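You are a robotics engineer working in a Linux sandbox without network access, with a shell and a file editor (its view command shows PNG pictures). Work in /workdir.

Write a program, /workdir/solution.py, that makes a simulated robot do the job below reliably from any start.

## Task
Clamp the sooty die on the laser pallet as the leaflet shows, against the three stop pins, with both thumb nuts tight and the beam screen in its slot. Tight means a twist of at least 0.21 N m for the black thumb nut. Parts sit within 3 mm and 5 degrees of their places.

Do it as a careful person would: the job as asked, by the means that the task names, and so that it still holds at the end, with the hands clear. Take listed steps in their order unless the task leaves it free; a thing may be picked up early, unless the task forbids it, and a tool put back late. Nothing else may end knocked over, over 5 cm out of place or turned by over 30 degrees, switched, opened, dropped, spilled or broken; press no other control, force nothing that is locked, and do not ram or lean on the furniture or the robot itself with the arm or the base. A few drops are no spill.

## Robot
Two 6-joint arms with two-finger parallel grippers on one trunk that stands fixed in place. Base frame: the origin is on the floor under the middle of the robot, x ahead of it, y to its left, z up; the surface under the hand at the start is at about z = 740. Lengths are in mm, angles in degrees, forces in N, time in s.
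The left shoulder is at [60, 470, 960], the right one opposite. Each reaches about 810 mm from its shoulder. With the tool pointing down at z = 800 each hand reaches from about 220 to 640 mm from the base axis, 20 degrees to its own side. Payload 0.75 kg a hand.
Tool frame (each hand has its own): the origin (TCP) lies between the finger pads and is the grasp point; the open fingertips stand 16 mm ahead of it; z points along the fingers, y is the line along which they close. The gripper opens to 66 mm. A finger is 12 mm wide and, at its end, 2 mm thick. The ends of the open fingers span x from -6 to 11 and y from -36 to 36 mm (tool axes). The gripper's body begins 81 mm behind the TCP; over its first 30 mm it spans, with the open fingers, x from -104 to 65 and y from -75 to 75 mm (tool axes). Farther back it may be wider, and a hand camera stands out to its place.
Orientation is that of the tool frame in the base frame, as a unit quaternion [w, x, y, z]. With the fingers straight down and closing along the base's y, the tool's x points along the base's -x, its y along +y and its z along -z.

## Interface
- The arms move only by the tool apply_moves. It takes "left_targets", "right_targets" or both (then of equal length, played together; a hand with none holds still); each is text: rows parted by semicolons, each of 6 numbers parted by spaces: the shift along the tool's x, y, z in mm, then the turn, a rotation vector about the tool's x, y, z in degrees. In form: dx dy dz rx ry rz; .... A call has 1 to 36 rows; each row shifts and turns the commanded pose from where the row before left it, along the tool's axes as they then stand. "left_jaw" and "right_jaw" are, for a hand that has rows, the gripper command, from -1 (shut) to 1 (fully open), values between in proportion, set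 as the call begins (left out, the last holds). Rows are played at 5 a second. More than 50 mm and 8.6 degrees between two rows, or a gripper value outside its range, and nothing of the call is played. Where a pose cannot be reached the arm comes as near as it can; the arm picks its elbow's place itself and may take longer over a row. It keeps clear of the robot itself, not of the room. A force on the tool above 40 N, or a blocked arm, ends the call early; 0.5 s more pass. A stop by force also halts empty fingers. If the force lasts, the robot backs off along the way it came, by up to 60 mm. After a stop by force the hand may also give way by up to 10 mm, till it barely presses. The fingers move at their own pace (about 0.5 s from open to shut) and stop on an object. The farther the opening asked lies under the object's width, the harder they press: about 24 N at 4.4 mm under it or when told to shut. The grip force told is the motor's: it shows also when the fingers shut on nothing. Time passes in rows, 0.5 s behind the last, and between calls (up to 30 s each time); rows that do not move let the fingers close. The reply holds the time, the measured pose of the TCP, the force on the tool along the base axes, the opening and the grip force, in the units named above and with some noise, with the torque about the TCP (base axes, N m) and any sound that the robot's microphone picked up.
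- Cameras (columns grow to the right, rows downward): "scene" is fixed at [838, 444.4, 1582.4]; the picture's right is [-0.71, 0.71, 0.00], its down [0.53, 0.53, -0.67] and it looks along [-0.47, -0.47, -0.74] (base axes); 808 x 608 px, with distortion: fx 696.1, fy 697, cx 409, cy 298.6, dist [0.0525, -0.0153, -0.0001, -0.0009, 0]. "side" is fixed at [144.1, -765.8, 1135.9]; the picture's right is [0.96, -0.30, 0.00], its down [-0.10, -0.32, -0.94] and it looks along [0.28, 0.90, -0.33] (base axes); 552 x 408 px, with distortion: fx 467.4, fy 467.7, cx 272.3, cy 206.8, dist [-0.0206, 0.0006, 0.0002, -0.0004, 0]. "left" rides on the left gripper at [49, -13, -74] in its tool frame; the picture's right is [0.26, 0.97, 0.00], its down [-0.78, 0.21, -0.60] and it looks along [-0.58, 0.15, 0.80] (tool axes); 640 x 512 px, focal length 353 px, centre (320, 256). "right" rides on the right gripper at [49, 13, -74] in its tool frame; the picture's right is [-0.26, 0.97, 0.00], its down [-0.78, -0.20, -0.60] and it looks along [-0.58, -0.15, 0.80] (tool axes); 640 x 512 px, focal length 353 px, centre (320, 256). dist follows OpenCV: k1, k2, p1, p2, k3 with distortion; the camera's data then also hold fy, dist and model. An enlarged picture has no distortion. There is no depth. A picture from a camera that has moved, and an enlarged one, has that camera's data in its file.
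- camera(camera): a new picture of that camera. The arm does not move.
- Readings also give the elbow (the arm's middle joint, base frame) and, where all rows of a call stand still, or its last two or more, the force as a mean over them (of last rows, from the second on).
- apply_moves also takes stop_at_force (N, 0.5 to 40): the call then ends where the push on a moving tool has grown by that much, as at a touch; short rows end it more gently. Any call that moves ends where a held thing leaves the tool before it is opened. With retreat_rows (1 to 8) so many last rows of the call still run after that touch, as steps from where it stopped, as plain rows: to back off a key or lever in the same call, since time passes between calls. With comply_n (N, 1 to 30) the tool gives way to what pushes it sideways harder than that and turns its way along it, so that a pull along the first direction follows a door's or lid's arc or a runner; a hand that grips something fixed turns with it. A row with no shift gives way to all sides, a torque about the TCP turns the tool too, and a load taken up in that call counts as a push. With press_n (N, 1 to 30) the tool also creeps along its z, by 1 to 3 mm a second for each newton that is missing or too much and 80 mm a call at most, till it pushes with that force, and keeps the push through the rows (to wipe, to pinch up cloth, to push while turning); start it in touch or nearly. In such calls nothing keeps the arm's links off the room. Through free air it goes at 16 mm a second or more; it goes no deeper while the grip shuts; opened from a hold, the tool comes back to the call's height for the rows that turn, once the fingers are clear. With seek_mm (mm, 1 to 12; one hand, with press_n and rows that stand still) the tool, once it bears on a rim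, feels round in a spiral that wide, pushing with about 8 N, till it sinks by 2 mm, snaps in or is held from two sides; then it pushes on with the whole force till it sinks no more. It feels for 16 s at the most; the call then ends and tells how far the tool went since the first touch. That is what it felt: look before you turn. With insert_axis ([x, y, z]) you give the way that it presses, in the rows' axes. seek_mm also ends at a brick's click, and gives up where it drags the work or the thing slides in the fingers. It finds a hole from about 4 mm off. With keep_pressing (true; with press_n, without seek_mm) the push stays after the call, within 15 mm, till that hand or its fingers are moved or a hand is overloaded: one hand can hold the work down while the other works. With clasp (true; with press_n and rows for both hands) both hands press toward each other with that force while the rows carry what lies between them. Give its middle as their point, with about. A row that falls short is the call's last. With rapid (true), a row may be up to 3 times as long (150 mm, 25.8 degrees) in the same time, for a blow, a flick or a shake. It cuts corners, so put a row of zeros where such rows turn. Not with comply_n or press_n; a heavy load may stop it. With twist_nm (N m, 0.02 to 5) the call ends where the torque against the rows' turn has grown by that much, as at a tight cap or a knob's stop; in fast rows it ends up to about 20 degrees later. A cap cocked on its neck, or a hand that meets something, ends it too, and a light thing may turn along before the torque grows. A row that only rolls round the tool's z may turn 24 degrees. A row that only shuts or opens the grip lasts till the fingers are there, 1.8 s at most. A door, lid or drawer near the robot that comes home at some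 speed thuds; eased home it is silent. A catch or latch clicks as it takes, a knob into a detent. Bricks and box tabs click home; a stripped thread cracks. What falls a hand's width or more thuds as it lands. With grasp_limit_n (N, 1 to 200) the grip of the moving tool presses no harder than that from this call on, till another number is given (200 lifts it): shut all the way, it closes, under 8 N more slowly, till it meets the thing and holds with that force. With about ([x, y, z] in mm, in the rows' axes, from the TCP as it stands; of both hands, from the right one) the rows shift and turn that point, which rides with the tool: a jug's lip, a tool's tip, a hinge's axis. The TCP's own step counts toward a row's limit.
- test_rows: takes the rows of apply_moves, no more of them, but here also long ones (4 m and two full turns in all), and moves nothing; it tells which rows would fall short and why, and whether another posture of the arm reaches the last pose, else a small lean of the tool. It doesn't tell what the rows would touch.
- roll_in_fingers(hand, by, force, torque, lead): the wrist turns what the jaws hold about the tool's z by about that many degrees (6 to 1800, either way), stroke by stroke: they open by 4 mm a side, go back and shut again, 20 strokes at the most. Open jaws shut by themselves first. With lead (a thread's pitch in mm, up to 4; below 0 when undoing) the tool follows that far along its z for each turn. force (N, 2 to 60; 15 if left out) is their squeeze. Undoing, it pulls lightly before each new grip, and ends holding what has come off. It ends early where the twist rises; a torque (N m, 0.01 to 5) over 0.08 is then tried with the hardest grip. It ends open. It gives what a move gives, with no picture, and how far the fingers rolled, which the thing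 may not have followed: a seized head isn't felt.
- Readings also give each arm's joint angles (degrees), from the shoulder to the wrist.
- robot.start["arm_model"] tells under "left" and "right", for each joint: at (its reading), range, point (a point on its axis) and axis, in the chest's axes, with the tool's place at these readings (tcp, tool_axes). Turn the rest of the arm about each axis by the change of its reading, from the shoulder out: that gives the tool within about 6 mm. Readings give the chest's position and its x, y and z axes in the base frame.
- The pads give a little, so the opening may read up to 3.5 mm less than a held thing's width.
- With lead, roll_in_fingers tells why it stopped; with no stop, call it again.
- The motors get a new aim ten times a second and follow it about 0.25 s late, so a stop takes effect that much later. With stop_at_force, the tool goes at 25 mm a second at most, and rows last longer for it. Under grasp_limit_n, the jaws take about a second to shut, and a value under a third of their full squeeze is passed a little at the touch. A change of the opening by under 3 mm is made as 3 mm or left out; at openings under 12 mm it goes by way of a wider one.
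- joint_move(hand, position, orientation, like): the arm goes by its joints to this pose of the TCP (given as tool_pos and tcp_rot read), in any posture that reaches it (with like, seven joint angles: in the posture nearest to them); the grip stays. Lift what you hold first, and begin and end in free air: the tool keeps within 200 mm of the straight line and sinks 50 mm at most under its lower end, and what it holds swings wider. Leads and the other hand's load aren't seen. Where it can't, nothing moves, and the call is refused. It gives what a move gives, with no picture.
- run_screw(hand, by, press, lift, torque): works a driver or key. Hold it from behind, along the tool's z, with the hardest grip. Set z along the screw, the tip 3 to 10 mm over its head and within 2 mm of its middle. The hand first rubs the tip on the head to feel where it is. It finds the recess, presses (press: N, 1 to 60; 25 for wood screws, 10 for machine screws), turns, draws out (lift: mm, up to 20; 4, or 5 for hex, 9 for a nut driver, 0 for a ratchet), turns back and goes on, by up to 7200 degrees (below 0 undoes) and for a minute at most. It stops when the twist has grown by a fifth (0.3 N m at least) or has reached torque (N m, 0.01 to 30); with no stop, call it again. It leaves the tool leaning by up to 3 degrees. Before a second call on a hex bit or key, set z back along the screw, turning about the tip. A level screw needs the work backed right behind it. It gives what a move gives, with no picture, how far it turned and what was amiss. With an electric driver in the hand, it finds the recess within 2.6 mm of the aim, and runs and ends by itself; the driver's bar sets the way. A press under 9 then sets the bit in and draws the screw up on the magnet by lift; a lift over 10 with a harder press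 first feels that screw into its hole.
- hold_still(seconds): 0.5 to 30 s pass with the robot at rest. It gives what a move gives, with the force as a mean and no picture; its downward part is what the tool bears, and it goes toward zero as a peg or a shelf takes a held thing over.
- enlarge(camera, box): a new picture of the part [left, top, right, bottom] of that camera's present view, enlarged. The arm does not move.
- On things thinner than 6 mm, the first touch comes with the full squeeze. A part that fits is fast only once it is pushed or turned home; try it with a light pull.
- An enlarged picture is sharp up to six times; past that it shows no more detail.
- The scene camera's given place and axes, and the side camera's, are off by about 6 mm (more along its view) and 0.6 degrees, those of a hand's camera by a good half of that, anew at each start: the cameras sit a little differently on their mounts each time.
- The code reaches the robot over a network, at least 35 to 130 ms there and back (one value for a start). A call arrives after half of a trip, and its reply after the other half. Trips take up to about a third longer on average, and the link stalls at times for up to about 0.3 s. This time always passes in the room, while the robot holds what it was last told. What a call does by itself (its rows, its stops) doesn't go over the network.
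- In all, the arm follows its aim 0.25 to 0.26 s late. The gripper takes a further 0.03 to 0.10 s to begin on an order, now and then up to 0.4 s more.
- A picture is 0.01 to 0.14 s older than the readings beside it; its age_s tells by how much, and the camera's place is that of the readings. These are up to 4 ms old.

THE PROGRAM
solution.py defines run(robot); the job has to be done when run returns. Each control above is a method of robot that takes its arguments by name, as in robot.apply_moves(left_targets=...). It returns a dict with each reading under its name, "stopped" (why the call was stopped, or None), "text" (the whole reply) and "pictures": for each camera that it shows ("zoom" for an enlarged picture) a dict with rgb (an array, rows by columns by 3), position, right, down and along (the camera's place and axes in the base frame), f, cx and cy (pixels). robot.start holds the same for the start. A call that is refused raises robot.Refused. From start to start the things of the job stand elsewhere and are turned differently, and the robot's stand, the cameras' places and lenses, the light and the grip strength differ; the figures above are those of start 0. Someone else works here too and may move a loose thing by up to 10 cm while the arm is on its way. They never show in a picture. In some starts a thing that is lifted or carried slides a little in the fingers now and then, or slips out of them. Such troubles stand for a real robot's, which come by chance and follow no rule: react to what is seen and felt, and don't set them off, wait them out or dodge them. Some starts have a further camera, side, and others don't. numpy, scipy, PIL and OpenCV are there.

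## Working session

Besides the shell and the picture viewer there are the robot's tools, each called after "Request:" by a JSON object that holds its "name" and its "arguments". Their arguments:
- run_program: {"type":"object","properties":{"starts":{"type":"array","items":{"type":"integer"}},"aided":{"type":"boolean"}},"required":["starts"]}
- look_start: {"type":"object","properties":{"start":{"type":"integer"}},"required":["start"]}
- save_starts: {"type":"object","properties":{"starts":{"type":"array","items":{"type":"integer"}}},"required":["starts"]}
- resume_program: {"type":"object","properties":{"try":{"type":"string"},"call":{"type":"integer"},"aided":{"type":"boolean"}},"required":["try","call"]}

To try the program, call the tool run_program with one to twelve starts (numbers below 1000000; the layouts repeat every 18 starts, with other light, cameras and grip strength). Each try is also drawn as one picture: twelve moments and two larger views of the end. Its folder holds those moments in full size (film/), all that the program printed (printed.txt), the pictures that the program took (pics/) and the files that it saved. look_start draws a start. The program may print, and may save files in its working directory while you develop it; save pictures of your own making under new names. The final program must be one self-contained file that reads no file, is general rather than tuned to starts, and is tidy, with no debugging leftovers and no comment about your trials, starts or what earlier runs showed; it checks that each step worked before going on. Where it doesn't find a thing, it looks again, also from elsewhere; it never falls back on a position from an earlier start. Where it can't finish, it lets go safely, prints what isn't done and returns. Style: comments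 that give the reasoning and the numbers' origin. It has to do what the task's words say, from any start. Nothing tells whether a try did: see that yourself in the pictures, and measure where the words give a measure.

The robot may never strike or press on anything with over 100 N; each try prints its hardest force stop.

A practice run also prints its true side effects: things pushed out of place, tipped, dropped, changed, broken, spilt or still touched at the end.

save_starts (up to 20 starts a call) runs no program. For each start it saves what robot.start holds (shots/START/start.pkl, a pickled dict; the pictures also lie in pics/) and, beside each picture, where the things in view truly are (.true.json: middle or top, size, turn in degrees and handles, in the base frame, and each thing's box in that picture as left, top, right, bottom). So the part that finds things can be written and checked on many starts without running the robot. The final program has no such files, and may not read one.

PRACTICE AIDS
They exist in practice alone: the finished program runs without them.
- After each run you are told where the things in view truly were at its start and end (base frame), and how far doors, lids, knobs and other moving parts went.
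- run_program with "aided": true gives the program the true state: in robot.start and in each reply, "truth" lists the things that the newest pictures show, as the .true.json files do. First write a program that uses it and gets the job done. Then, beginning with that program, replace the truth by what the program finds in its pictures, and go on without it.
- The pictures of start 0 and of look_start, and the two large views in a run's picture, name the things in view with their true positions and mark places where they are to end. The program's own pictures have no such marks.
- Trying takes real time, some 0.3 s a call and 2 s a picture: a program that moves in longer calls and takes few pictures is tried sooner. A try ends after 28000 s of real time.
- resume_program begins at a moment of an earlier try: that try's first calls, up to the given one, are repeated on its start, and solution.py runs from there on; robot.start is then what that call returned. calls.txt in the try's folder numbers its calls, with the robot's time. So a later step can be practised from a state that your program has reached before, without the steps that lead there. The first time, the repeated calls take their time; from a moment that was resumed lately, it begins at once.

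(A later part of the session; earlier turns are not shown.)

```bash
cd /workdir; cut -c12-230 runs/017_start0/notes.txt | grep -v -E "settle|calibrate" | head -150
```

```text
resume at 1570.60 ['stopped', 'text', 't', 'left_tool_pos', 'left_tcp_rot', 'left_wrist_force', 'left_torque', 'left_gripper_width', 'left_gripper_force', 'left_joint angles', 'left_elbow', 'right_tool_pos', 'right_tcp_
shut 0 hand -0.02 T [0.19, -0.03, -0.03] open 27.70 pinch [-0.16 -0.51  3.3 ] [([424.0, 100.0, 826.0], 41.0, 0)] 
t: 1592.7
os: [423.4, 102.4, 840.5]
t: [-0.008, -0.599, 0.801, -0.013]
force: [4.2, -3.3, 0.3]
orce: [3.7, -3.35, -0.15]
: [0.19, -0.03, -0.03]
r_width: 27.7
r_force: 23.4
angles: [44.9, 39.1, 0.0, 73.5, 1.3, 66.1, 117.9]
 [226.9, 303.9, 1155.0]
pos: [290.9, -430.8, 1012.5]
ot: [0.005, -0.002, 1.0, 0.0]
_force: [-0.2, 0.8, 1.1]
force: [0.22, 0.29, 0.48]
e: [-0.04, 0.02, -0.01]
er_width: 44.3
er_force: 0.0
 angles: [9.7, -23.3, 0.0, 122.3, 0.0, 80.5, 9.5]
: [-2.9, -480.9, 1258.8]
 allow a turn about the tool's z of: [290.0, -50.0]
ion: [0.0, -0.0, 959.8]
 [[1.0, 0.0, -0.0001], [0.0, 1.0, 0.0], [0.0001, 0.0, 1.0]]
['stopped', 'text', 't', 'left_tool_pos', 'left_tcp_rot', 'left_wrist_force', 'left_mean force', 'left_torque', 'left_gripper_width', 'left_gripper_force', 'left_joint angles', 'left_elbow', 'right_tool_pos', 'right_tcp
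step 6 hand 5.57 T [0.03, 0.06, 0.05] open 27.70 pinch [-0.13 -0.26  3.19] [([424.0, 100.0, 826.0], 36.0, 0)] 
step 12 hand 11.46 T [-0.04, 0.0, 0.02] open 27.30 pinch [0.06 0.51 3.16] [([424.0, 100.0, 826.0], 33.0, 0)] 
step 18 hand 17.61 T [0.18, 0.23, 0.09] open 26.20 pinch [0.22 0.65 3.13] [([424.0, 100.0, 826.0], 34.0, 0)] 
step 20.50 hand 19.81 T [-0.05, -0.06, 0.06] open 26.20 pinch [0.17 0.5  3.23] [([424.0, 100.0, 826.0], 32.0, 0)] 
step 26.50 hand 25.50 T [0.18, 0.27, 0.1] open 26.20 pinch [0.05 0.58 3.22] [([423.0, 100.0, 826.0], 26.0, 0)] 
step 29.00 hand 28.27 T [0.18, 0.34, 0.09] open 26.20 pinch [0.13 0.54 3.21] [([423.0, 100.0, 826.0], 23.0, 0)] 
step 31.50 hand 30.74 T [0.16, 0.31, 0.12] open 26.20 pinch [0.13 0.58 3.2 ] [([423.0, 100.0, 826.0], 21.0, 0)] 
step 34.00 hand 33.21 T [0.24, 0.33, 0.1] open 26.20 pinch [0.34 0.59 2.88] [([423.0, 100.0, 826.0], 18.0, 0)] 
step 36.50 hand 35.85 T [0.02, 0.13, 0.09] open 26.20 pinch [0.49 0.47 2.79] [([423.0, 100.0, 826.0], 16.0, 0)] 
step 39.00 hand 38.27 T [-0.31, -0.29, 0.1] open 26.20 pinch [0.49 0.44 2.89] [([423.0, 100.0, 826.0], 13.0, 0)] 
step 41.50 hand 40.78 T [0.23, 0.24, 0.08] open 26.20 pinch [0.49 0.47 3.18] [([423.0, 100.0, 826.0], 11.0, 0)] 
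step 47.50 hand 46.95 T [-0.3, -0.29, 0.08] open 26.20 pinch [0.6  0.49 3.08] [([423.0, 100.0, 825.0], 5.0, 0)] 
step 53.50 hand 52.57 T [-0.11, -0.25, 0.11] open 26.20 pinch [0.35 0.26 3.08] [([423.0, 100.0, 825.0], -1.0, 0)] 
step 56.00 hand 55.24 T [-0.04, -0.06, 0.17] open 26.20 pinch [0.29 0.24 3.08] [([423.0, 100.0, 825.0], -4.0, 0)] 
step 58.50 hand 57.44 T [0.06, 0.03, 0.16] open 26.20 pinch [0.28 0.19 3.17] [([423.0, 100.0, 825.0], -6.0, 0)] 
step 61.00 hand 60.22 T [0.17, 0.2, 0.14] open 26.20 pinch [0.36 0.18 2.96] [([423.0, 100.0, 825.0], -8.0, 0)] 
step 63.50 hand 62.29 T [-0.13, -0.25, 0.13] open 26.20 pinch [0.3  0.12 3.07] [([423.0, 100.0, 825.0], -11.0, 0)] 
step 66.00 hand 64.94 T [0.14, 0.05, 0.18] open 26.20 pinch [0.31 0.2  3.06] [([423.0, 100.0, 825.0], -13.0, 0)] 
step 68.50 hand 67.58 T [-0.2, -0.2, 0.18] open 26.20 pinch [0.31 0.18 3.05] [([423.0, 100.0, 825.0], -16.0, 0)] 
step 71.00 hand 70.22 T [0.07, -0.04, 0.17] open 26.20 pinch [0.3  0.26 3.25] [([423.0, 100.0, 825.0], -18.0, 0)] 
step 73.50 hand 72.51 T [0.2, 0.19, 0.14] open 26.20 pinch [0.4  0.22 3.25] [([423.0, 100.0, 825.0], -21.0, 0)] 
step 76.00 hand 74.92 T [-0.29, -0.27, 0.17] open 26.20 pinch [0.33 0.18 3.25] [([423.0, 100.0, 825.0], -23.0, 0)] 
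step 78.50 hand 77.32 T [0.22, 0.19, 0.27] open 26.20 pinch [0.61 0.05 2.85] [([423.0, 100.0, 825.0], -25.0, 0)] 
step 81.00 hand 79.85 T [-0.1, -0.17, 0.21] open 26.20 pinch [ 0.56 -0.08  2.95] [([423.0, 100.0, 825.0], -28.0, 0)] 
step 83.50 hand 82.26 T [0.08, 0.09, 0.27] open 26.20 pinch [ 0.48 -0.02  2.95] [([423.0, 100.0, 825.0], -30.0, 0)] 
step 86.00 hand 84.56 T [0.07, 0.09, 0.29] open 26.20 pinch [ 0.32 -0.06  3.15] [([423.0, 100.0, 825.0], -32.0, 0)] 
step 88.50 hand 87.32 T [0.01, 0.09, 0.28] open 26.20 pinch [ 0.18 -0.12  3.13] [([423.0, 101.0, 825.0], -35.0, 0)] 
step 91.00 hand 89.64 T [-0.14, 0.0, 0.32] open 26.20 pinch [ 0.25 -0.07  3.12] [([423.0, 101.0, 825.0], -37.0, 0)] 
step 93.50 hand 91.84 T [0.04, 0.02, 0.32] open 26.20 pinch [ 0.28 -0.1   3.04] [([423.0, 101.0, 825.0], -39.0, 0)] 
step 96.00 hand 94.63 T [-0.18, -0.24, 0.29] open 26.20 pinch [ 0.37 -0.13  3.13] [([423.0, 101.0, 825.0], -42.0, 0)] 
step 98.50 hand 97.08 T [-0.21, -0.24, 0.33] open 26.20 pinch [ 0.21 -0.07  3.15] [([423.0, 101.0, 825.0], -44.0, 0)] 
step 101.00 hand 99.19 T [0.13, 0.07, 0.36] open 26.20 pinch [ 0.27 -0.14  3.15] [([423.0, 101.0, 825.0], -46.0, 0)] 
held 101.00 hand 99.66 T [0.09, -0.01, 0.24] open 26.20 pinch [ 0.29 -0.12  3.15] [([423.0, 101.0, 825.0], -46.0, 0)] 
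opened 100.97 hand 100.97 T [0.1, 0.06, 0.01] open 44.30 pinch [-1.66 -1.04  2.65] [([423.0, 101.0, 825.0], -46.0, 0)] 
shut 52.00 hand 52.09 T [0.08, 0.03, 0.02] open 26.50 pinch [-0.89 -0.04  3.68] [([423.0, 101.0, 825.0], -46.0, 0)] 
again 54.00 hand 53.15 T [-0.13, -0.18, 0.19] open 26.50 pinch [-0.81 -0.    3.59] [([423.0, 101.0, 825.0], -47.0, 0)] 
again 56.00 hand 54.32 T [0.03, 0.2, 0.32] open 26.20 pinch [-0.58  0.18  3.58] [([423.0, 101.0, 825.0], -47.0, 0)] 
again 58.00 hand 56.30 T [-0.09, -0.19, 0.36] open 26.20 pinch [-0.52  0.21  3.48] [([423.0, 101.0, 825.0], -49.0, 0)] 
again 60.00 hand 58.14 T [-0.13, -0.18, 0.38] open 26.20 pinch [-0.45  0.27  3.49] [([423.0, 101.0, 825.0], -50.0, 0)] 
again 62.00 hand 60.10 T [0.18, 0.12, 0.41] open 26.50 pinch [-0.38  0.3   3.59] [([423.0, 101.0, 825.0], -52.0, 0)] 
again 64.00 hand 62.18 T [0.23, 0.19, 0.42] open 26.50 pinch [-0.31  0.24  3.59] [([423.0, 101.0, 825.0], -54.0, 0)] 
opened 64.14 hand 64.14 T [-0.11, -0.03, 0.0] open 44.30 pinch [-0.29 -1.27  3.65] [([423.0, 101.0, 825.0], -53.0, 0)] 
shut 58.00 hand 58.14 T [0.07, 0.05, -0.09] open 26.50 pinch [-1.25 -0.26  3.38] [([423.0, 100.0, 825.0], -53.0, 0)] 
undo 55.50 hand 56.64 T [-0.28, -0.3, -0.31] open 26.50 pinch [-1.25 -0.26  3.39] [([423.0, 100.0, 825.0], -52.0, 0)] 
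undo 53.00 hand 54.32 T [-0.09, 0.0, -0.33] open 26.50 pinch [-1.2  -0.09  3.4 ] [([423.0, 100.0, 825.0], -50.0, 0)] 
undo 50.50 hand 51.87 T [0.28, 0.13, -0.37] open 26.50 pinch [-1.12 -0.16  3.39] [([423.0, 100.0, 825.0], -47.0, 0)] 
undo 48.00 hand 49.42 T [0.06, -0.06, -0.33] open 26.50 pinch [-1.08 -0.22  3.4 ] [([423.0, 100.0, 825.0], -45.0, 0)] 
undo 45.50 hand 46.59 T [0.35, 0.26, -0.28] open 26.50 pinch [-1.2  -0.23  3.49] [([423.0, 100.0, 825.0], -42.0, 0)] 
undo 43.00 hand 44.00 T [-0.12, 0.02, -0.21] open 26.50 pinch [-1.12 -0.3   3.39] [([423.0, 100.0, 825.0], -39.0, 0)] 
undo 40.50 hand 41.39 T [-0.28, -0.21, -0.21] open 26.50 pinch [-1.35 -0.47  3.5 ] [([423.0, 100.0, 825.0], -36.0, 0)] 
undo 38.00 hand 38.53 T [-0.22, -0.15, -0.23] open 26.50 pinch [-1.24 -0.54  3.5 ] [([423.0, 100.0, 825.0], -34.0, 0)] 
undo 35.50 hand 36.46 T [-0.11, 0.0, -0.19] open 26.50 pinch [-1.15 -0.57  3.5 ] [([423.0, 100.0, 825.0], -32.0, 0)] 
undo 33.00 hand 34.03 T [0.0, -0.12, -0.21] open 26.50 pinch [-1.21 -0.62  3.52] [([423.0, 100.0, 825.0], -29.0, 0)] 
undo 30.50 hand 31.21 T [0.21, 0.37, -0.18] open 26.50 pinch [-1.24 -0.6   3.51] [([423.0, 100.0, 825.0], -26.0, 0)] 
undo 28.00 hand 28.52 T [0.17, 0.43, -0.14] open 26.50 pinch [-0.91 -0.75  3.21] [([423.0, 100.0, 825.0], -24.0, 0)] 
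undo 25.50 hand 25.91 T [-0.05, 0.08, -0.17] open 26.50 pinch [-0.9  -0.9   3.32] [([423.0, 100.0, 825.0], -21.0, 0)] 
undo 23.00 hand 23.50 T [0.2, 0.34, -0.1] open 26.50 pinch [-0.83 -0.81  3.33] [([423.0, 100.0, 825.0], -18.0, 0)] 
opened 23.14 hand 23.14 T [0.13, 0.14, 0.0] open 44.50 pinch [-0.91 -0.73  3.23] [([423.0, 100.0, 825.0], -18.0, 0)] 
shut 158.50 hand 158.60 T [0.17, 0.06, -0.02] open 26.20 pinch [-0.07 -0.64  3.27] [([423.0, 100.0, 825.0], -17.0, 0)] 
loose 138.60 hand 139.55 T [0.02, -0.15, -0.09] open 26.20 pinch [-0.14 -0.58  3.25] [([423.0, 100.0, 825.0], 2.0, 0)] 
loose 66.31 hand 66.31 T [0.25, 0.21, -0.06] open 26.20 pinch [0.04 0.15 3.48] [([423.0, 100.0, 826.0], 75.0, 0)] 
RUN 7.5 0.1 160.78 hand 160.78 T [0.16, 0.34, -0.15] open 26.20 pinch [-0.26 -0.3   3.19] [([423.0, 100.0, 825.0], -19.0, 0)] stopped in row 15 (left hand): the torqu
opened 159.89 hand 159.89 T [-0.01, 0.0, -0.03] open 44.30 pinch [-0.2  -0.42  3.18] [([423.0, 100.0, 825.0], -19.0, 0)] 
shut 115.78 hand 115.73 T [-0.29, -0.05, 0.02] open 26.20 pinch [ 1.01 -0.99  4.21] [([423.0, 100.0, 825.0], -19.0, 0)] 
probe 118.28 hand 117.84 T [0.1, -0.06, 0.2] open 26.20 pinch [ 1.08 -0.98  4.22] [([423.0, 100.0, 825.0], -21.0, 0)] 
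probe 120.78 hand 120.20 T [0.17, -0.02, 0.14] open 26.20 pinch [ 0.99 -1.28  4.12] [([423.0, 101.0, 825.0], -23.0, 0)] 
probe 123.28 hand 122.21 T [-0.07, 0.21, 0.24] open 26.20 pinch [ 0.92 -1.3   4.21] [([423.0, 101.0, 825.0], -25.0, 0)] 
probe 125.78 hand 125.13 T [0.16, 0.06, 0.22] open 26.20 pinch [ 0.87 -1.29  4.22] [([423.0, 101.0, 825.0], -28.0, 0)] 
probe 128.28 hand 127.13 T [-0.02, 0.19, 0.25] open 26.20 pinch [ 0.7  -1.32  4.41] [([423.0, 101.0, 825.0], -30.0, 0)] 
probe 130.78 hand 129.90 T [-0.02, -0.15, 0.23] open 26.20 pinch [ 0.67 -1.31  4.32] [([423.0, 101.0, 825.0], -32.0, 0)] 
probe 133.28 hand 132.10 T [-0.25, 0.0, 0.32] open 26.20 pinch [ 0.57 -1.35  4.31] [([423.0, 101.0, 825.0], -34.0, 0)] 
probe 135.78 hand 134.62 T [-0.17, -0.14, 0.27] open 26.20 pinch [ 0.74 -1.36  4.42] [([423.0, 101.0, 825.0], -37.0, 0)] 
probe 138.28 hand 137.14 T [0.22, 0.03, 0.3] open 26.20 pinch [ 0.76 -1.41  4.31] [([423.0, 101.0, 825.0], -39.0, 0)] 
probe 140.78 hand 139.36 T [0.02, 0.16, 0.42] open 26.20 pinch [ 0.64 -1.35  4.31] [([423.0, 101.0, 825.0], -41.0, 0)] 
opened 133.02 hand 133.02 T [-0.09, -0.05, 0.01] open 44.30 pinch [ 0.49 -0.06  4.35] [([423.0, 101.0, 825.0], -41.0, 0)] 
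shut 178.02 hand 178.08 T [0.01, 0.11, -0.02] open 26.90 pinch [ 0.03 -0.14  3.46] [([423.0, 101.0, 825.0], -40.0, 0)] 
loose 158.08 hand 158.76 T [-0.16, -0.04, -0.11] open 26.70 pinch [-0.23  0.04  3.45] [([423.0, 101.0, 825.0], -20.0, 0)] 
loose 85.82 hand 85.82 T [0.06, 0.02, -0.08] open 26.50 pinch [-0.01  0.26  3.48] [([423.0, 101.0, 826.0], 55.0, 0)] 
RUN 4 0.1 144.41 hand 144.41 T [0.01, 0.18, -0.08] open 26.20 pinch [ 0.05 -0.27  3.46] [([423.0, 101.0, 825.0], -3.0, 0)] stopped in row 16 (left hand): the torqu
opened 144.00 hand 144.00 T [0.06, 0.07, 0.0] open 44.30 pinch [-0.07 -0.28  3.36] [([423.0, 101.0, 825.0], -3.0, 0)] 
shut 99.41 hand 99.19 T [0.14, 0.21, 0.01] open 26.20 pinch [ 1.19 -0.56  2.53] [([423.0, 101.0, 825.0], -3.0, 0)] 
probe 101.91 hand 101.19 T [0.11, -0.11, 0.1] open 26.20 pinch [ 1.08 -0.55  2.63] [([423.0, 101.0, 825.0], -5.0, 0)] 
probe 104.41 hand 103.67 T [-0.31, -0.3, 0.13] open 26.20 pinch [ 0.87 -0.41  2.63] [([423.0, 101.0, 825.0], -7.0, 0)] 
probe 106.91 hand 106.31 T [0.09, 0.05, 0.08] open 26.20 pinch [ 0.76 -0.46  2.73] [([423.0, 101.0, 825.0], -10.0, 0)] 
probe 109.41 hand 108.82 T [-0.3, -0.27, 0.16] open 26.20 pinch [ 0.64 -0.55  2.72] [([423.0, 101.0, 825.0], -12.0, 0)] 
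probe 111.91 hand 111.10 T [-0.33, -0.19, 0.19] open 26.20 pinch [ 0.59 -0.59  2.63] [([423.0, 101.0, 825.0], -14.0, 0)] 
probe 114.41 hand 113.78 T [-0.03, -0.11, 0.16] open 26.20 pinch [ 0.59 -0.68  2.62] [([423.0, 101.0, 825.0], -17.0, 0)] 
probe 116.91 hand 116.25 T [-0.04, -0.07, 0.17] open 26.20 pinch [ 0.5  -0.76  2.72] [([423.0, 101.0, 825.0], -19.0, 0)] 
probe 119.41 hand 118.61 T [-0.23, -0.28, 0.22] open 26.20 pinch [ 0.55 -0.74  2.62] [([423.0, 101.0, 825.0], -22.0, 0)] 
probe 121.91 hand 121.19 T [-0.04, -0.08, 0.14] open 26.20 pinch [ 0.34 -0.74  2.72] [([423.0, 101.0, 825.0], -24.0, 0)] 
probe 124.41 hand 123.34 T [-0.23, -0.02, 0.23] open 26.20 pinch [ 0.29 -0.74  2.73] [([423.0, 101.0, 825.0], -26.0, 0)] 
probe 126.91 hand 125.49 T [-0.36, -0.13, 0.25] open 26.20 pinch [ 0.2  -0.76  2.73] [([423.0, 101.0, 825.0], -28.0, 0)] 
probe 129.41 hand 128.46 T [0.08, -0.1, 0.23] open 26.20 pinch [ 0.26 -0.85  2.73] [([423.0, 101.0, 825.0], -31.0, 0)] 
probe 131.91 hand 130.77 T [-0.34, -0.07, 0.28] open 26.20 pinch [ 0.31 -0.75  2.44] [([423.0, 101.0, 825.0], -33.0, 0)] 
probe 134.41 hand 133.44 T [-0.19, -0.25, 0.3] open 26.20 pinch [ 0.26 -0.7   2.42] [([423.0, 101.0, 825.0], -35.0, 0)] 
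probe 136.91 hand 135.65 T [-0.23, -0.12, 0.3] open 26.20 pinch [ 0.19 -0.74  2.42] [([423.0, 101.0, 825.0], -38.0, 0)] 
probe 139.41 hand 137.65 T [-0.02, 0.26, 0.34] open 26.20 pinch [ 0.23 -0.76  2.73] [([423.0, 101.0, 825.0], -39.0, 0)] 
opened 131.18 hand 131.18 T [-0.04, -0.03, -0.04] open 44.30 pinch [-0.64  1.11 -1.25] [([423.0, 101.0, 825.0], -39.0, 0)] 
shut 176.18 hand 176.46 T [-0.14, -0.17, -0.03] open 26.90 pinch [-0.34  0.16  5.34] [([423.0, 101.0, 825.0], -39.0, 0)] 
loose 156.46 hand 157.54 T [-0.24, -0.07, -0.11] open 26.90 pinch [-0.19  0.39  5.42] [([423.0, 101.0, 825.0], -19.0, 0)] 
loose 84.44 hand 84.44 T [-0.02, -0.07, -0.1] open 26.50 pinch [0.04 0.46 5.67] [([423.0, 101.0, 826.0], 56.0, 0)] 
RUN 2.5 0.1 170.84 hand 170.84 T [0.31, 0.22, 0.22] open 26.20 pinch [ 0.06 -0.48  5.51] [([423.0, 101.0, 825.0], -28.0, 0)] 
opened 171.73 hand 171.73 T [-0.16, -0.1, 0.03] open 44.30 pinch [ 0.11 -0.59  5.61] [([423.0, 101.0, 825.0], -28.0, 0)] 
shut 125.84 hand 125.64 T [-0.1, -0.12, 0.02] open 26.20 pinch [ 0.49 -0.6   3.06] [([423.0, 101.0, 825.0], -28.0, 0)] 
probe 128.34 hand 127.18 T [0.22, 0.17, 0.22] open 26.20 pinch [ 0.51 -0.57  3.14] [([423.0, 101.0, 825.0], -29.0, 0)] 
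probe 130.84 hand 129.59 T [-0.09, -0.14, 0.26] open 26.20 pinch [ 0.35 -0.62  3.12] [([423.0, 101.0, 825.0], -32.0, 0)] 
probe 133.34 hand 131.95 T [-0.02, 0.33, 0.26] open 26.20 pinch [ 0.32 -0.64  3.12] [([423.0, 101.0, 825.0], -34.0, 0)] 
probe 135.84 hand 134.46 T [-0.2, -0.26, 0.29] open 26.20 pinch [ 0.25 -0.65  3.23] [([423.0, 101.0, 825.0], -36.0, 0)] 
probe 138.34 hand 136.63 T [-0.03, 0.32, 0.31] open 26.20 pinch [ 0.27 -0.69  3.23] [([423.0, 101.0, 825.0], -39.0, 0)] 
probe 140.84 hand 139.30 T [0.05, 0.28, 0.32] open 26.20 pinch [ 0.17 -0.65  3.21] [([423.0, 101.0, 825.0], -41.0, 0)] 
probe 143.34 hand 141.84 T [-0.29, -0.14, 0.34] open 26.20 pinch [ 0.13 -0.66  3.14] [([423.0, 101.0, 825.0], -43.0, 0)] 
opened 135.38 hand 135.38 T [-0.12, -0.17, -0.03] open 44.30 pinch [-0.01 -0.5   4.75] [([423.0, 101.0, 825.0], -43.0, 0)] 
shut 180.38 hand -179.30 T [-0.06, -0.05, -0.14] open 26.50 pinch [-0.28 -0.84  4.64] [([423.0, 101.0, 825.0], -42.0, 0)] 
loose 160.70 hand 161.76 T [-0.2, -0.16, -0.16] open 26.50 pinch [-0.49 -0.89  4.63] [([423.0, 101.0, 825.0], -23.0, 0)] 
loose 88.59 hand 88.59 T [0.0, -0.16, -0.08] open 26.50 pinch [0.47 0.15 4.86] [([423.0, 101.0, 826.0], 51.0, 0)] 
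RUN 4 0.2 172.71 hand 172.71 T [0.09, 0.06, -0.22] open 26.20 pinch [-0.3  -0.89  4.53] [([423.0, 101.0, 825.0], -31.0, 0)] stopped in row 23 (left hand): the torqu
opened 171.82 hand 171.82 T [0.08, 0.12, -0.02] open 44.30 pinch [-0.32 -0.89  4.53] [([423.0, 101.0, 825.0], -30.0, 0)] 
shut 127.71 hand 127.53 T [-0.08, 0.21, 0.01] open 26.20 pinch [-0.04 -0.03  4.76] [([423.0, 101.0, 825.0], -30.0, 0)] 
probe 130.21 hand 129.07 T [0.05, -0.02, 0.25] open 26.20 pinch [-0.05  0.02  4.66] [([423.0, 101.0, 825.0], -32.0, 0)] 
probe 132.71 hand 131.69 T [0.22, 0.24, 0.23] open 26.20 pinch [ 0.17 -0.11  4.55] [([423.0, 101.0, 825.0], -34.0, 0)] 
probe 135.21 hand 134.05 T [-0.12, 0.07, 0.29] open 26.20 pinch [ 0.15 -0.23  4.55] [([423.0, 101.0, 825.0], -36.0, 0)] 
probe 137.71 hand 136.62 T [0.25, 0.15, 0.27] open 26.20 pinch [ 0.12 -0.18  4.54] [([423.0, 101.0, 825.0], -39.0, 0)] 
probe 140.21 hand 139.04 T [0.22, 0.15, 0.31] open 26.20 pinch [ 0.12 -0.22  4.44] [([423.0, 101.0, 825.0], -41.0, 0)] 
probe 142.71 hand 141.11 T [-0.09, 0.1, 0.33] open 26.20 pinch [ 0.19 -0.27  4.64] [([423.0, 101.0, 825.0], -43.0, 0)] 
probe 145.21 hand 143.84 T [0.22, 0.25, 0.34] open 26.20 pinch [ 0.26 -0.41  4.64] [([423.0, 101.0, 825.0], -45.0, 0)] 
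```

```bash
cd /workdir; cut -c12-330 runs/017_start0/notes.txt | grep -v -E "settle|calibrate" | tail -n +151 | grep -v probe; head -c 300 runs/017_start0/notes.txt; tail -1 runs/017_start0/notes.txt; grep -c . runs/017_start0/calls.txt
```

```text
opened 137.14 hand 137.14 T [0.03, 0.02, 0.0] open 44.30 pinch [-0.27  0.05  3.35] [([423.0, 101.0, 825.0], -45.0, 0)] 
shut 182.14 hand -177.81 T [0.04, 0.15, -0.04] open 26.90 pinch [-0.28  0.25  3.26] [([423.0, 101.0, 825.0], -45.0, 0)] 
loose 162.19 hand 163.38 T [-0.17, 0.03, -0.16] open 26.90 pinch [-0.21  0.21  3.44] [([423.0, 101.0, 825.0], -26.0, 0)] 
loose 90.10 hand 90.10 T [-0.11, -0.22, -0.04] open 26.50 pinch [-0.55  0.35  3.88] [([423.0, 101.0, 826.0], 50.0, 0)] 
RUN 7.5 0.05 129.07 hand 129.07 T [0.01, 0.24, -0.07] open 26.50 pinch [-0.08  0.24  3.77] [([423.0, 101.0, 826.0], 12.0, 0)] stopped in row 7 (left hand): the torque
opened 128.56 hand 128.56 T [0.08, 0.06, -0.04] open 44.30 pinch [-0.13  0.33  3.68] [([423.0, 101.0, 826.0], 12.0, 0)] 
shut 84.07 hand 83.98 T [0.12, 0.1, 0.04] open 26.20 pinch [0.31 0.2  4.55] [([423.0, 101.0, 826.0], 12.0, 0)] 
fwd [-0.06  0.06 -0.14 -0.27  0.1   0.26] per_width: 44.3 | right_gripper_force: 0.0 | right_joint angles: [9.6, -23.3, 0.0, 122.3, 0.0, 80.5, 9.6] | right_elbow: [-2.9, -480.9, 1258.8] | left joints allow a turn about the tool's z of: [80.0, -260.0] | chest position: [-0.1, -0.0, 959.8] | chest axes: [[1.0, 0.0, 0.0]
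back [ 0.04 -0.2  -0.13 -0.06  0.24  0.19]
fwd [-0.23 -0.24  0.6   0.01 -0.55  0.13] per_width: 44.3 | right_gripper_force: 0.2 | right_joint angles: [9.6, -23.3, 0.0, 122.3, 0.0, 80.5, 9.6] | right_elbow: [-2.9, -480.9, 1258.8] | left joints allow a turn about the tool's z of: [80.0, -260.0] | chest position: [-0.1, -0.0, 959.8] | chest axes: [[1.0, 0.0, 0.0]
back [ 0.   -0.14 -0.1   0.1   0.03 -0.05]
reset {} [-0.03 -0.11 -0.21  0.21  0.12 -0.13]
fwd [-0.12  0.25 -0.32 -0.11  0.02  0.32] 
back [ 0.03 -0.09 -0.17  0.12  0.35  0.16]
fwd [-0.06 -0.01  0.02 -0.24 -0.33  0.14] 
back [-0.    0.04 -0.25  0.07  0.12  0.05]
reset {} [-0.    0.04 -0.25  0.07  0.12  0.05]
fwd [-0.19  0.05  0.07 -0.05 -0.26  0.3 ] 
back [ 0.01  0.06 -0.24 -0.1   0.18  0.09]
fwd [-0.1  -0.16  0.46 -0.09 -0.54  0.03] 
back [-0.02 -0.07 -0.18  0.18  0.19  0.  ]
reset {'twist_nm': 0.3} [ 0.   -0.15 -0.01 -0.07  0.05  0.11]
fwd [ 0.01  0.15 -0.33 -0.4   0.09  0.47] 
back [-0.02 -0.15 -0.13  0.05  0.19  0.03]
fwd [-0.01  0.05 -0.02 -0.39 -0.28  0.05] 
back [-0.01  0.06 -0.15  0.17  0.   -0.14]
reset {'twist_nm': 0.3} [ 0.    0.04 -0.12  0.16 -0.   -0.13]
 2371    2 resume at 1570.60 ['stopped', 'text', 't', 'left_tool_pos', 'left_tcp_rot', 'left_wrist_force', 'left_torque', 'left_gripper_width', 'left_gripper_force', 'left_joint angles', 'left_elbow', 'right_tool_pos', 'right_tcp_rot', 'right_wrist_force', 'right_torque', 'right_gripper_width', 'rig 3184    7 reset {'twist_nm': 0.3} [ 0.    0.04 -0.12  0.16 -0.   -0.13]
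1196
```

```bash
cd /workdir; awk '/SWEEP left 21/{p=1} p' runs/016_start2/notes.txt | grep -E "settle|stroke|SWEEP|calib" | cut -c12-190 | head -60; awk '/SWEEP/{p=1} p' runs/016_start15/notes.txt | grep -E "settle|stroke|SWEEP|calib|TROU" | cut -c12-190 | head -40
```

```text
SWEEP left 21 [ 0.12 69.92 61.66] True
calibrate left 0.99 234 [ 0.01  0.51 -0.06  0.01 -0.23  0.02] [0.66 0.68 0.43 0.11 0.11 0.1 ]
settle left [0.7  0.86 0.71] 0.37 [ 0.24  0.08  0.01 -0.38 -0.07  0.31]
stroke 150.00 62.06  [-11.    8.4  -0.7] [-0.21, -0.29, 0.08] 28.00 [ 0.15 69.81 66.94] [-0.06 -0.37  0.54  0.26 -0.5  -0.02]
settle left [-0.24  1.23 -4.48] 0.39 [ 0.14 -0.22 -0.41 -0.22  0.33  0.13]
settle left [-0.75 -0.33  2.84] 0.29 [-0.    0.5  -0.42 -0.22  0.12  0.05]
settle left [-0.72  0.27  2.15] 0.37 [-0.02  0.54 -0.64 -0.05  0.21 -0.36]
stroke 150.00 60.96  [-10.6  10.1   0.3] [-0.03, -0.16, 0.08] 26.20 [ 0.95 71.33 67.94] [-0.24 -0.51  0.41  0.25 -0.22  0.1 ]
settle left [ 0.5  -0.08 -0.29] 0.12 [ 0.07 -0.18  0.31 -0.12 -0.12  0.13]
stroke 150.00 60.59  [-10.5   7.3   0.9] [-0.14, -0.18, 0.07] 27.60 [ 0.33 70.77 63.76] [-0.09 -0.18  0.47  0.07 -0.45  0.21]
settle left [-1.63  1.33 -0.12] 0.26 [-0.03  0.51 -1.01 -0.01  0.29  0.06]
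settle left [-1.86  1.16 -1.02] 0.51 [-0.06  0.09 -0.36 -0.02 -0.22 -0.28]
settle left [-0.62  0.03 -0.42] 0.37 [ 0.02  0.27 -0.59 -0.15  0.39 -0.35]
stroke 150.00 59.92  [-10.4   8.3   0.5] [-0.18, -0.3, 0.1] 28.00 [ 0.71 71.34 62.84] [-0.21 -0.29  0.76  0.23 -0.65 -0.23]
settle left [-0.92  1.44 -4.55] 0.38 [ 0.05 -0.07 -0.73 -0.06  0.43  0.01]
settle left [-1.32  2.18 -4.44] 0.58 [ 0.04 -0.05 -0.75  0.03  0.22 -0.11]
settle left [-1.85  2.18 -4.75] 0.63 [ 0.04  0.   -0.9  -0.07  0.27 -0.11]
stroke 150.00 59.33  [-11.3   8.4   2.3] [0.03, -0.3, 0.05] 26.20 [ 0.61 71.29 61.36] [-0.11  0.08  0.18  0.04 -0.29 -0.05]
settle left [-2.05  2.17 -6.76] 0.75 [-0.03 -0.09 -1.11  0.09  0.53  0.13]
settle left [-2.18  1.21 -5.18] 0.62 [ 0.   -0.13 -0.7  -0.22  0.26 -0.11]
settle left [-2.16  1.22 -4.87] 0.54 [-0.03 -0.04 -0.83 -0.12  0.34 -0.06]
stroke 150.00 58.85  [-10.4   7.6   0.1] [-0.06, -0.29, 0.07] 27.60 [ 0.52 72.08 59.  ] [-0.06  0.27  0.14 -0.29 -0.19  0.13]
settle left [-2.35  3.44 -8.05] 1.00 [ 0.06 -0.17 -1.2  -0.02  0.4   0.1 ]
settle left [-0.73  1.13  0.07] 0.22 [ 0.03  0.22 -0.4  -0.02 -0.02  0.07]
settle left [-1.04  1.24 -1.63] 0.32 [-0.01  0.11 -0.52  0.03  0.09  0.01]
stroke 150.00 58.32  [-9.9  8.2  1.8] [-0.08, -0.31, 0.08] 26.20 [ 1.91 74.86 60.07] [-0.43 -0.12  0.61 -0.09 -0.4  -0.14]
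settle left [-1.41  0.94 -5.  ] 0.29 [-0.03  0.11 -1.16 -0.    0.84 -0.  ]
settle left [-2.13  1.99 -5.01] 0.47 [-0.01  0.22 -1.37 -0.01  0.68 -0.09]
settle left [-2.23  2.11 -5.3 ] 0.57 [-0.03  0.12 -1.24  0.04  0.54 -0.1 ]
stroke 150.00 58.09  [-6.1  5.2 -0.5] [-0.13, -0.27, 0.05] 26.20 [ 1.13 73.95 55.11] [-0.23 -0.11  1.49 -0.25 -1.47 -0.27]
settle left [-3.65  2.9  -9.47] 1.01 [-0.01 -0.01 -1.77 -0.17  0.86  0.15]
settle left [-3.29  3.94 -8.85] 1.04 [-0.02  0.06 -1.81  0.14  0.7  -0.16]
settle left [-2.24  3.13 -4.84] 0.89 [-0.02 -0.01 -0.91  0.17  0.02 -0.16]
stroke 150.00 57.24  [-6.7  5.1 -1.5] [-0.13, -0.21, 0.08] 26.20 [ 1.21 74.73 56.49] [-0.34 -0.3   1.43 -0.11 -1.3  -0.22]
settle left [-3.54  3.32 -8.12] 1.04 [ 0.01 -0.01 -1.52 -0.13  0.49 -0.05]
settle left [-2.79  3.5  -7.51] 0.83 [ 0.02  0.16 -1.74  0.04  0.75 -0.08]
settle left [-2.58  3.13 -6.2 ] 0.93 [-0.01 -0.06 -1.07  0.07  0.19 -0.05]
stroke 150.00 56.88  [-4.5  3.6  0.5] [-0.26, -0.26, 0.12] 26.20 [ 0.8  75.17 54.01] [-0.3  -0.31  1.84 -0.25 -1.66  0.02]
settle left [-3.86  4.27 -8.32] 1.14 [ 0.03  0.15 -1.87 -0.08  0.57 -0.27]
settle left [-2.91  4.39 -7.1 ] 1.04 [ 0.03  0.16 -1.68  0.13  0.48 -0.06]
settle left [-2.9   3.47 -5.2 ] 0.93 [-0.01  0.15 -1.29  0.07  0.2  -0.04]
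stroke 150.00 56.28  [-6.9  6.1 -0.2] [-0.02, -0.19, 0.1] 26.20 [-0.37 75.81 52.98] [-0.32 -0.24  1.81 -0.1  -1.39 -0.  ]
settle left [-2.88  3.76 -8.55] 0.67 [ 0.07  0.42 -2.45 -0.05  1.42  0.04]
settle left [-3.69  4.54 -6.15] 0.98 [ 0.04  0.48 -2.1  -0.03  0.64 -0.02]
settle left [-3.5   4.38 -8.46] 0.82 [ 0.08  0.53 -2.64 -0.11  1.35  0.06]
stroke 150.00 56.02  [-4.3  2.7  0. ] [0.01, -0.08, 0.15] 26.20 [-2.18 77.46 51.61] [-0.3  -0.36  2.25 -0.23 -1.63 -0.03]
settle left [-1.45  7.46 -6.73] 0.93 [ 0.37  0.66 -2.57  0.08  1.01  0.01]
settle left [-2.55  5.5  -4.22] 1.04 [ 0.14  0.46 -1.71  0.11  0.24  0.13]
settle left [-3.    4.28 -7.63] 1.08 [ 0.06  0.01 -1.48  0.01  0.4   0.05]
stroke 150.00 55.19  [-2.5  0.8  1.2] [0.0, 0.02, 0.44] 28.30 [-4.83 75.81 51.36] [-0.2  -0.09  1.67  0.27 -1.54  1.23]
settle left [-4.24  3.72 -6.99] 1.09 [-0.11  0.36 -2.04  0.14  0.64  0.02]
settle left [-3.98  3.5  -7.31] 1.10 [-0.01  0.22 -1.81 -0.13  0.56  0.16]
settle left [-3.94  3.49 -7.39] 0.98 [-0.08  0.34 -2.08  0.1   0.8  -0.  ]
stroke 150.00 54.67  [-9.8  6.9  7.8] [0.0, -0.01, 0.35] 28.30 [-5.73 73.07 51.21] [ 0.07 -0.65  2.69  0.45 -1.06  0.62]
SWEEP left 21 [ 0.12 69.92 54.15] True
calibrate left 0.85 253 [-2.5  -6.32  0.41  0.23 -0.16  1.12] [0.34 0.36 0.33 0.1  0.1  0.08]
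settle left [-1.1   0.38 -6.61] 0.52 [-0.07 -0.65 -0.01  0.05  0.14 -0.06]
settle left [-1.42  0.9  -7.02] 0.67 [-0.04 -0.65 -0.07 -0.01  0.05 -0.02]
settle left [-0.23 -1.27 -4.52] 0.41 [-0.1  -1.01  1.1  -0.02 -0.52 -0.09]
stroke 105.00 54.32 stopped in row 16 (left hand): the torque grew by the amount asked; the commanded pose is now the measured one [ 5.9 -5.   7.2] [0.22, -0.04, -0.08] 26.60 [-3.
SWEEP left 13 [ -0.02 -69.86  61.53] False
calibrate left 0.99 85 [ 0.11  0.03  0.15  0.03  0.02 -0.02] [0.54 0.57 0.51 0.11 0.11 0.11]
settle left [0.72 0.22 2.04] 0.31 [ 0.12 -0.08  0.68 -0.56 -0.55  0.59]
settle left [ 0.3  -1.02  0.77] 0.26 [ 0.04 -0.09  0.4  -0.38 -0.05  0.41]
stroke 90.00 61.18  [-11.    7.9   1.8] [0.11, -0.14, 0.07] 26.20 [  0.38 -66.68  68.5 ] [ 0.07 -0.55  0.63 -0.52 -0.57  0.52]
settle left [ 0.01 -2.03  1.93] 0.46 [-0.   -0.04  0.51 -0.51 -0.04  0.35]
settle left [-0.31 -0.88  1.27] 0.36 [ 0.01 -0.02  0.4  -0.5  -0.24  0.27]
settle left [-0.95 -0.04 -0.69] 0.30 [-0.02 -0.02  0.04 -0.33 -0.16  0.16]
stroke 90.00 60.86  [-12.3   9.3   1.1] [-0.06, -0.23, 0.06] 26.10 [  0.39 -66.6   66.77] [ 0.04 -0.22  0.19 -0.63 -0.22  1.03]
settle left [ 0.23 -0.35 -0.98] 0.52 [ 0.11 -0.11  0.15 -0.47  0.13  0.  ]
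stroke 90.00 60.62  [-9.3  6.7  0.7] [0.12, -0.15, 0.1] 26.10 [  0.11 -67.56  66.  ] [ 0.15 -0.36  0.68 -0.36 -0.9   0.8 ]
settle left [ 0.74 -1.34  5.3 ] 0.57 [ 0.02  0.06  0.95 -0.51 -0.66  0.26]
settle left [ 0.18 -1.35  2.49] 0.44 [ 0.02 -0.03  0.61 -0.49 -0.29  0.23]
settle left [-0.36 -0.75  0.97] 0.49 [ 0.03  0.07  0.18 -0.48 -0.06  0.06]
stroke 90.00 60.26  [-11.6   8.    1.3] [0.15, -0.14, 0.1] 26.10 [  0.11 -66.85  67.4 ] [ 0.1  -0.63  0.86 -0.38 -0.81  0.82]
settle left [-0.52 -1.51  1.1 ] 0.36 [-0.02 -0.09  0.52 -0.59 -0.23  0.54]
settle left [-0.43 -2.48  0.35] 0.64 [-0.01 -0.18  0.55 -0.66  0.04  0.22]
settle left [-0.42 -0.58  0.26] 0.32 [ 0.   -0.1   0.37 -0.42 -0.27  0.2 ]
stroke 90.00 59.83  [-8.2  5.3  0.6] [0.05, 0.01, -0.02] 25.90 [  0.24 -66.35  66.15] [-0.07  0.14 -0.57 -0.51  0.54  0.56]
settle left [ 0.18 -1.65  2.46] 0.44 [ 0.01  0.1   0.3  -0.37  0.05  0.24]
settle left [-0.56 -0.4   1.17] 0.49 [-0.   -0.04  0.45 -0.49 -0.46  0.1 ]
stroke 90.00 59.72  [-15.8  11.9   4.2] [0.04, -0.25, 0.07] 25.90 [  0.39 -66.46  67.05] [-0.03  0.08 -0.72 -0.81  0.68  1.08]
settle left [ 0.36 -0.95  2.3 ] 0.52 [ 0.06 -0.15  0.89 -0.67 -0.57  0.38]
settle left [ 0.86 -1.09  1.04] 0.67 [ 0.08  0.03  0.12 -0.17  0.3  -0.32]
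settle left [-0.4   1.35 -0.01] 0.43 [ 0.06  0.04  0.07 -0.29 -0.42  0.2 ]
stroke 90.00 59.12  [-14.5  10.6   4.1] [0.12, -0.14, 0.04] 26.10 [  0.6  -67.12  66.79] [-0.02 -0.1  -0.29 -0.46  0.13  0.96]
settle left [ 0.37 -1.06  2.32] 0.58 [ 0.04  0.09  0.29 -0.33 -0.03 -0.09]
settle left [ 0.05 -0.38  0.75] 0.16 [ 0.01 -0.13  0.47 -0.3  -0.34  0.33]
stroke 90.00 58.94  [-13.9  10.1   2.1] [0.09, -0.26, 0.04] 26.10 [  0.46 -67.34  65.78] [-0.02 -0.01 -0.34 -0.47  0.25  0.81]
settle left [ 0.25 -1.47  2.68] 0.48 [ 0.04  0.08  0.44 -0.53 -0.09  0.3 ]
settle left [ 0.68 -1.46  2.76] 0.51 [ 0.02  0.05  0.43 -0.26 -0.04  0.01]
settle left [ 0.69 -1.02  3.33] 0.33 [ 0.03 -0.04  0.75 -0.39 -0.45  0.3 ]
stroke 90.00 58.50  [-14.9  11.9   2.7] [0.13, -0.22, 0.05] 26.10 [  0.7  -68.24  67.53] [ 0.04 -0.17 -0.37 -0.44  0.14  0.96]
settle left [ 1.07 -1.28  0.17] 0.52 [ 0.08 -0.39  0.87 -0.46 -0.22  0.1 ]
settle left [ 0.69 -1.98  0.67] 0.41 [-0.   -0.38  0.91 -0.35 -0.23  0.11]
settle left [ 0.58 -2.09  0.99] 0.38 [ 0.01 -0.36  0.98 -0.52 -0.29  0.37]
stroke 90.00 58.47  [-14.    9.3   1. ] [0.1, -0.06, 0.06] 26.10 [  0.49 -69.05  67.65] [ 0.17 -0.15 -0.47 -0.61  0.08  1.17]
settle left [ 1.35 -1.43  3.3 ] 0.74 [ 0.08 -0.17  1.   -0.49 -0.43  0.06]
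settle left [ 1.25 -1.55  3.82] 0.67 [ 0.08  0.07  0.58 -0.37 -0.08  0.07]
settle left [ 1.33 -3.05  7.85] 0.75 [-0.05 -0.    1.45 -0.47 -0.75  0.35]
```

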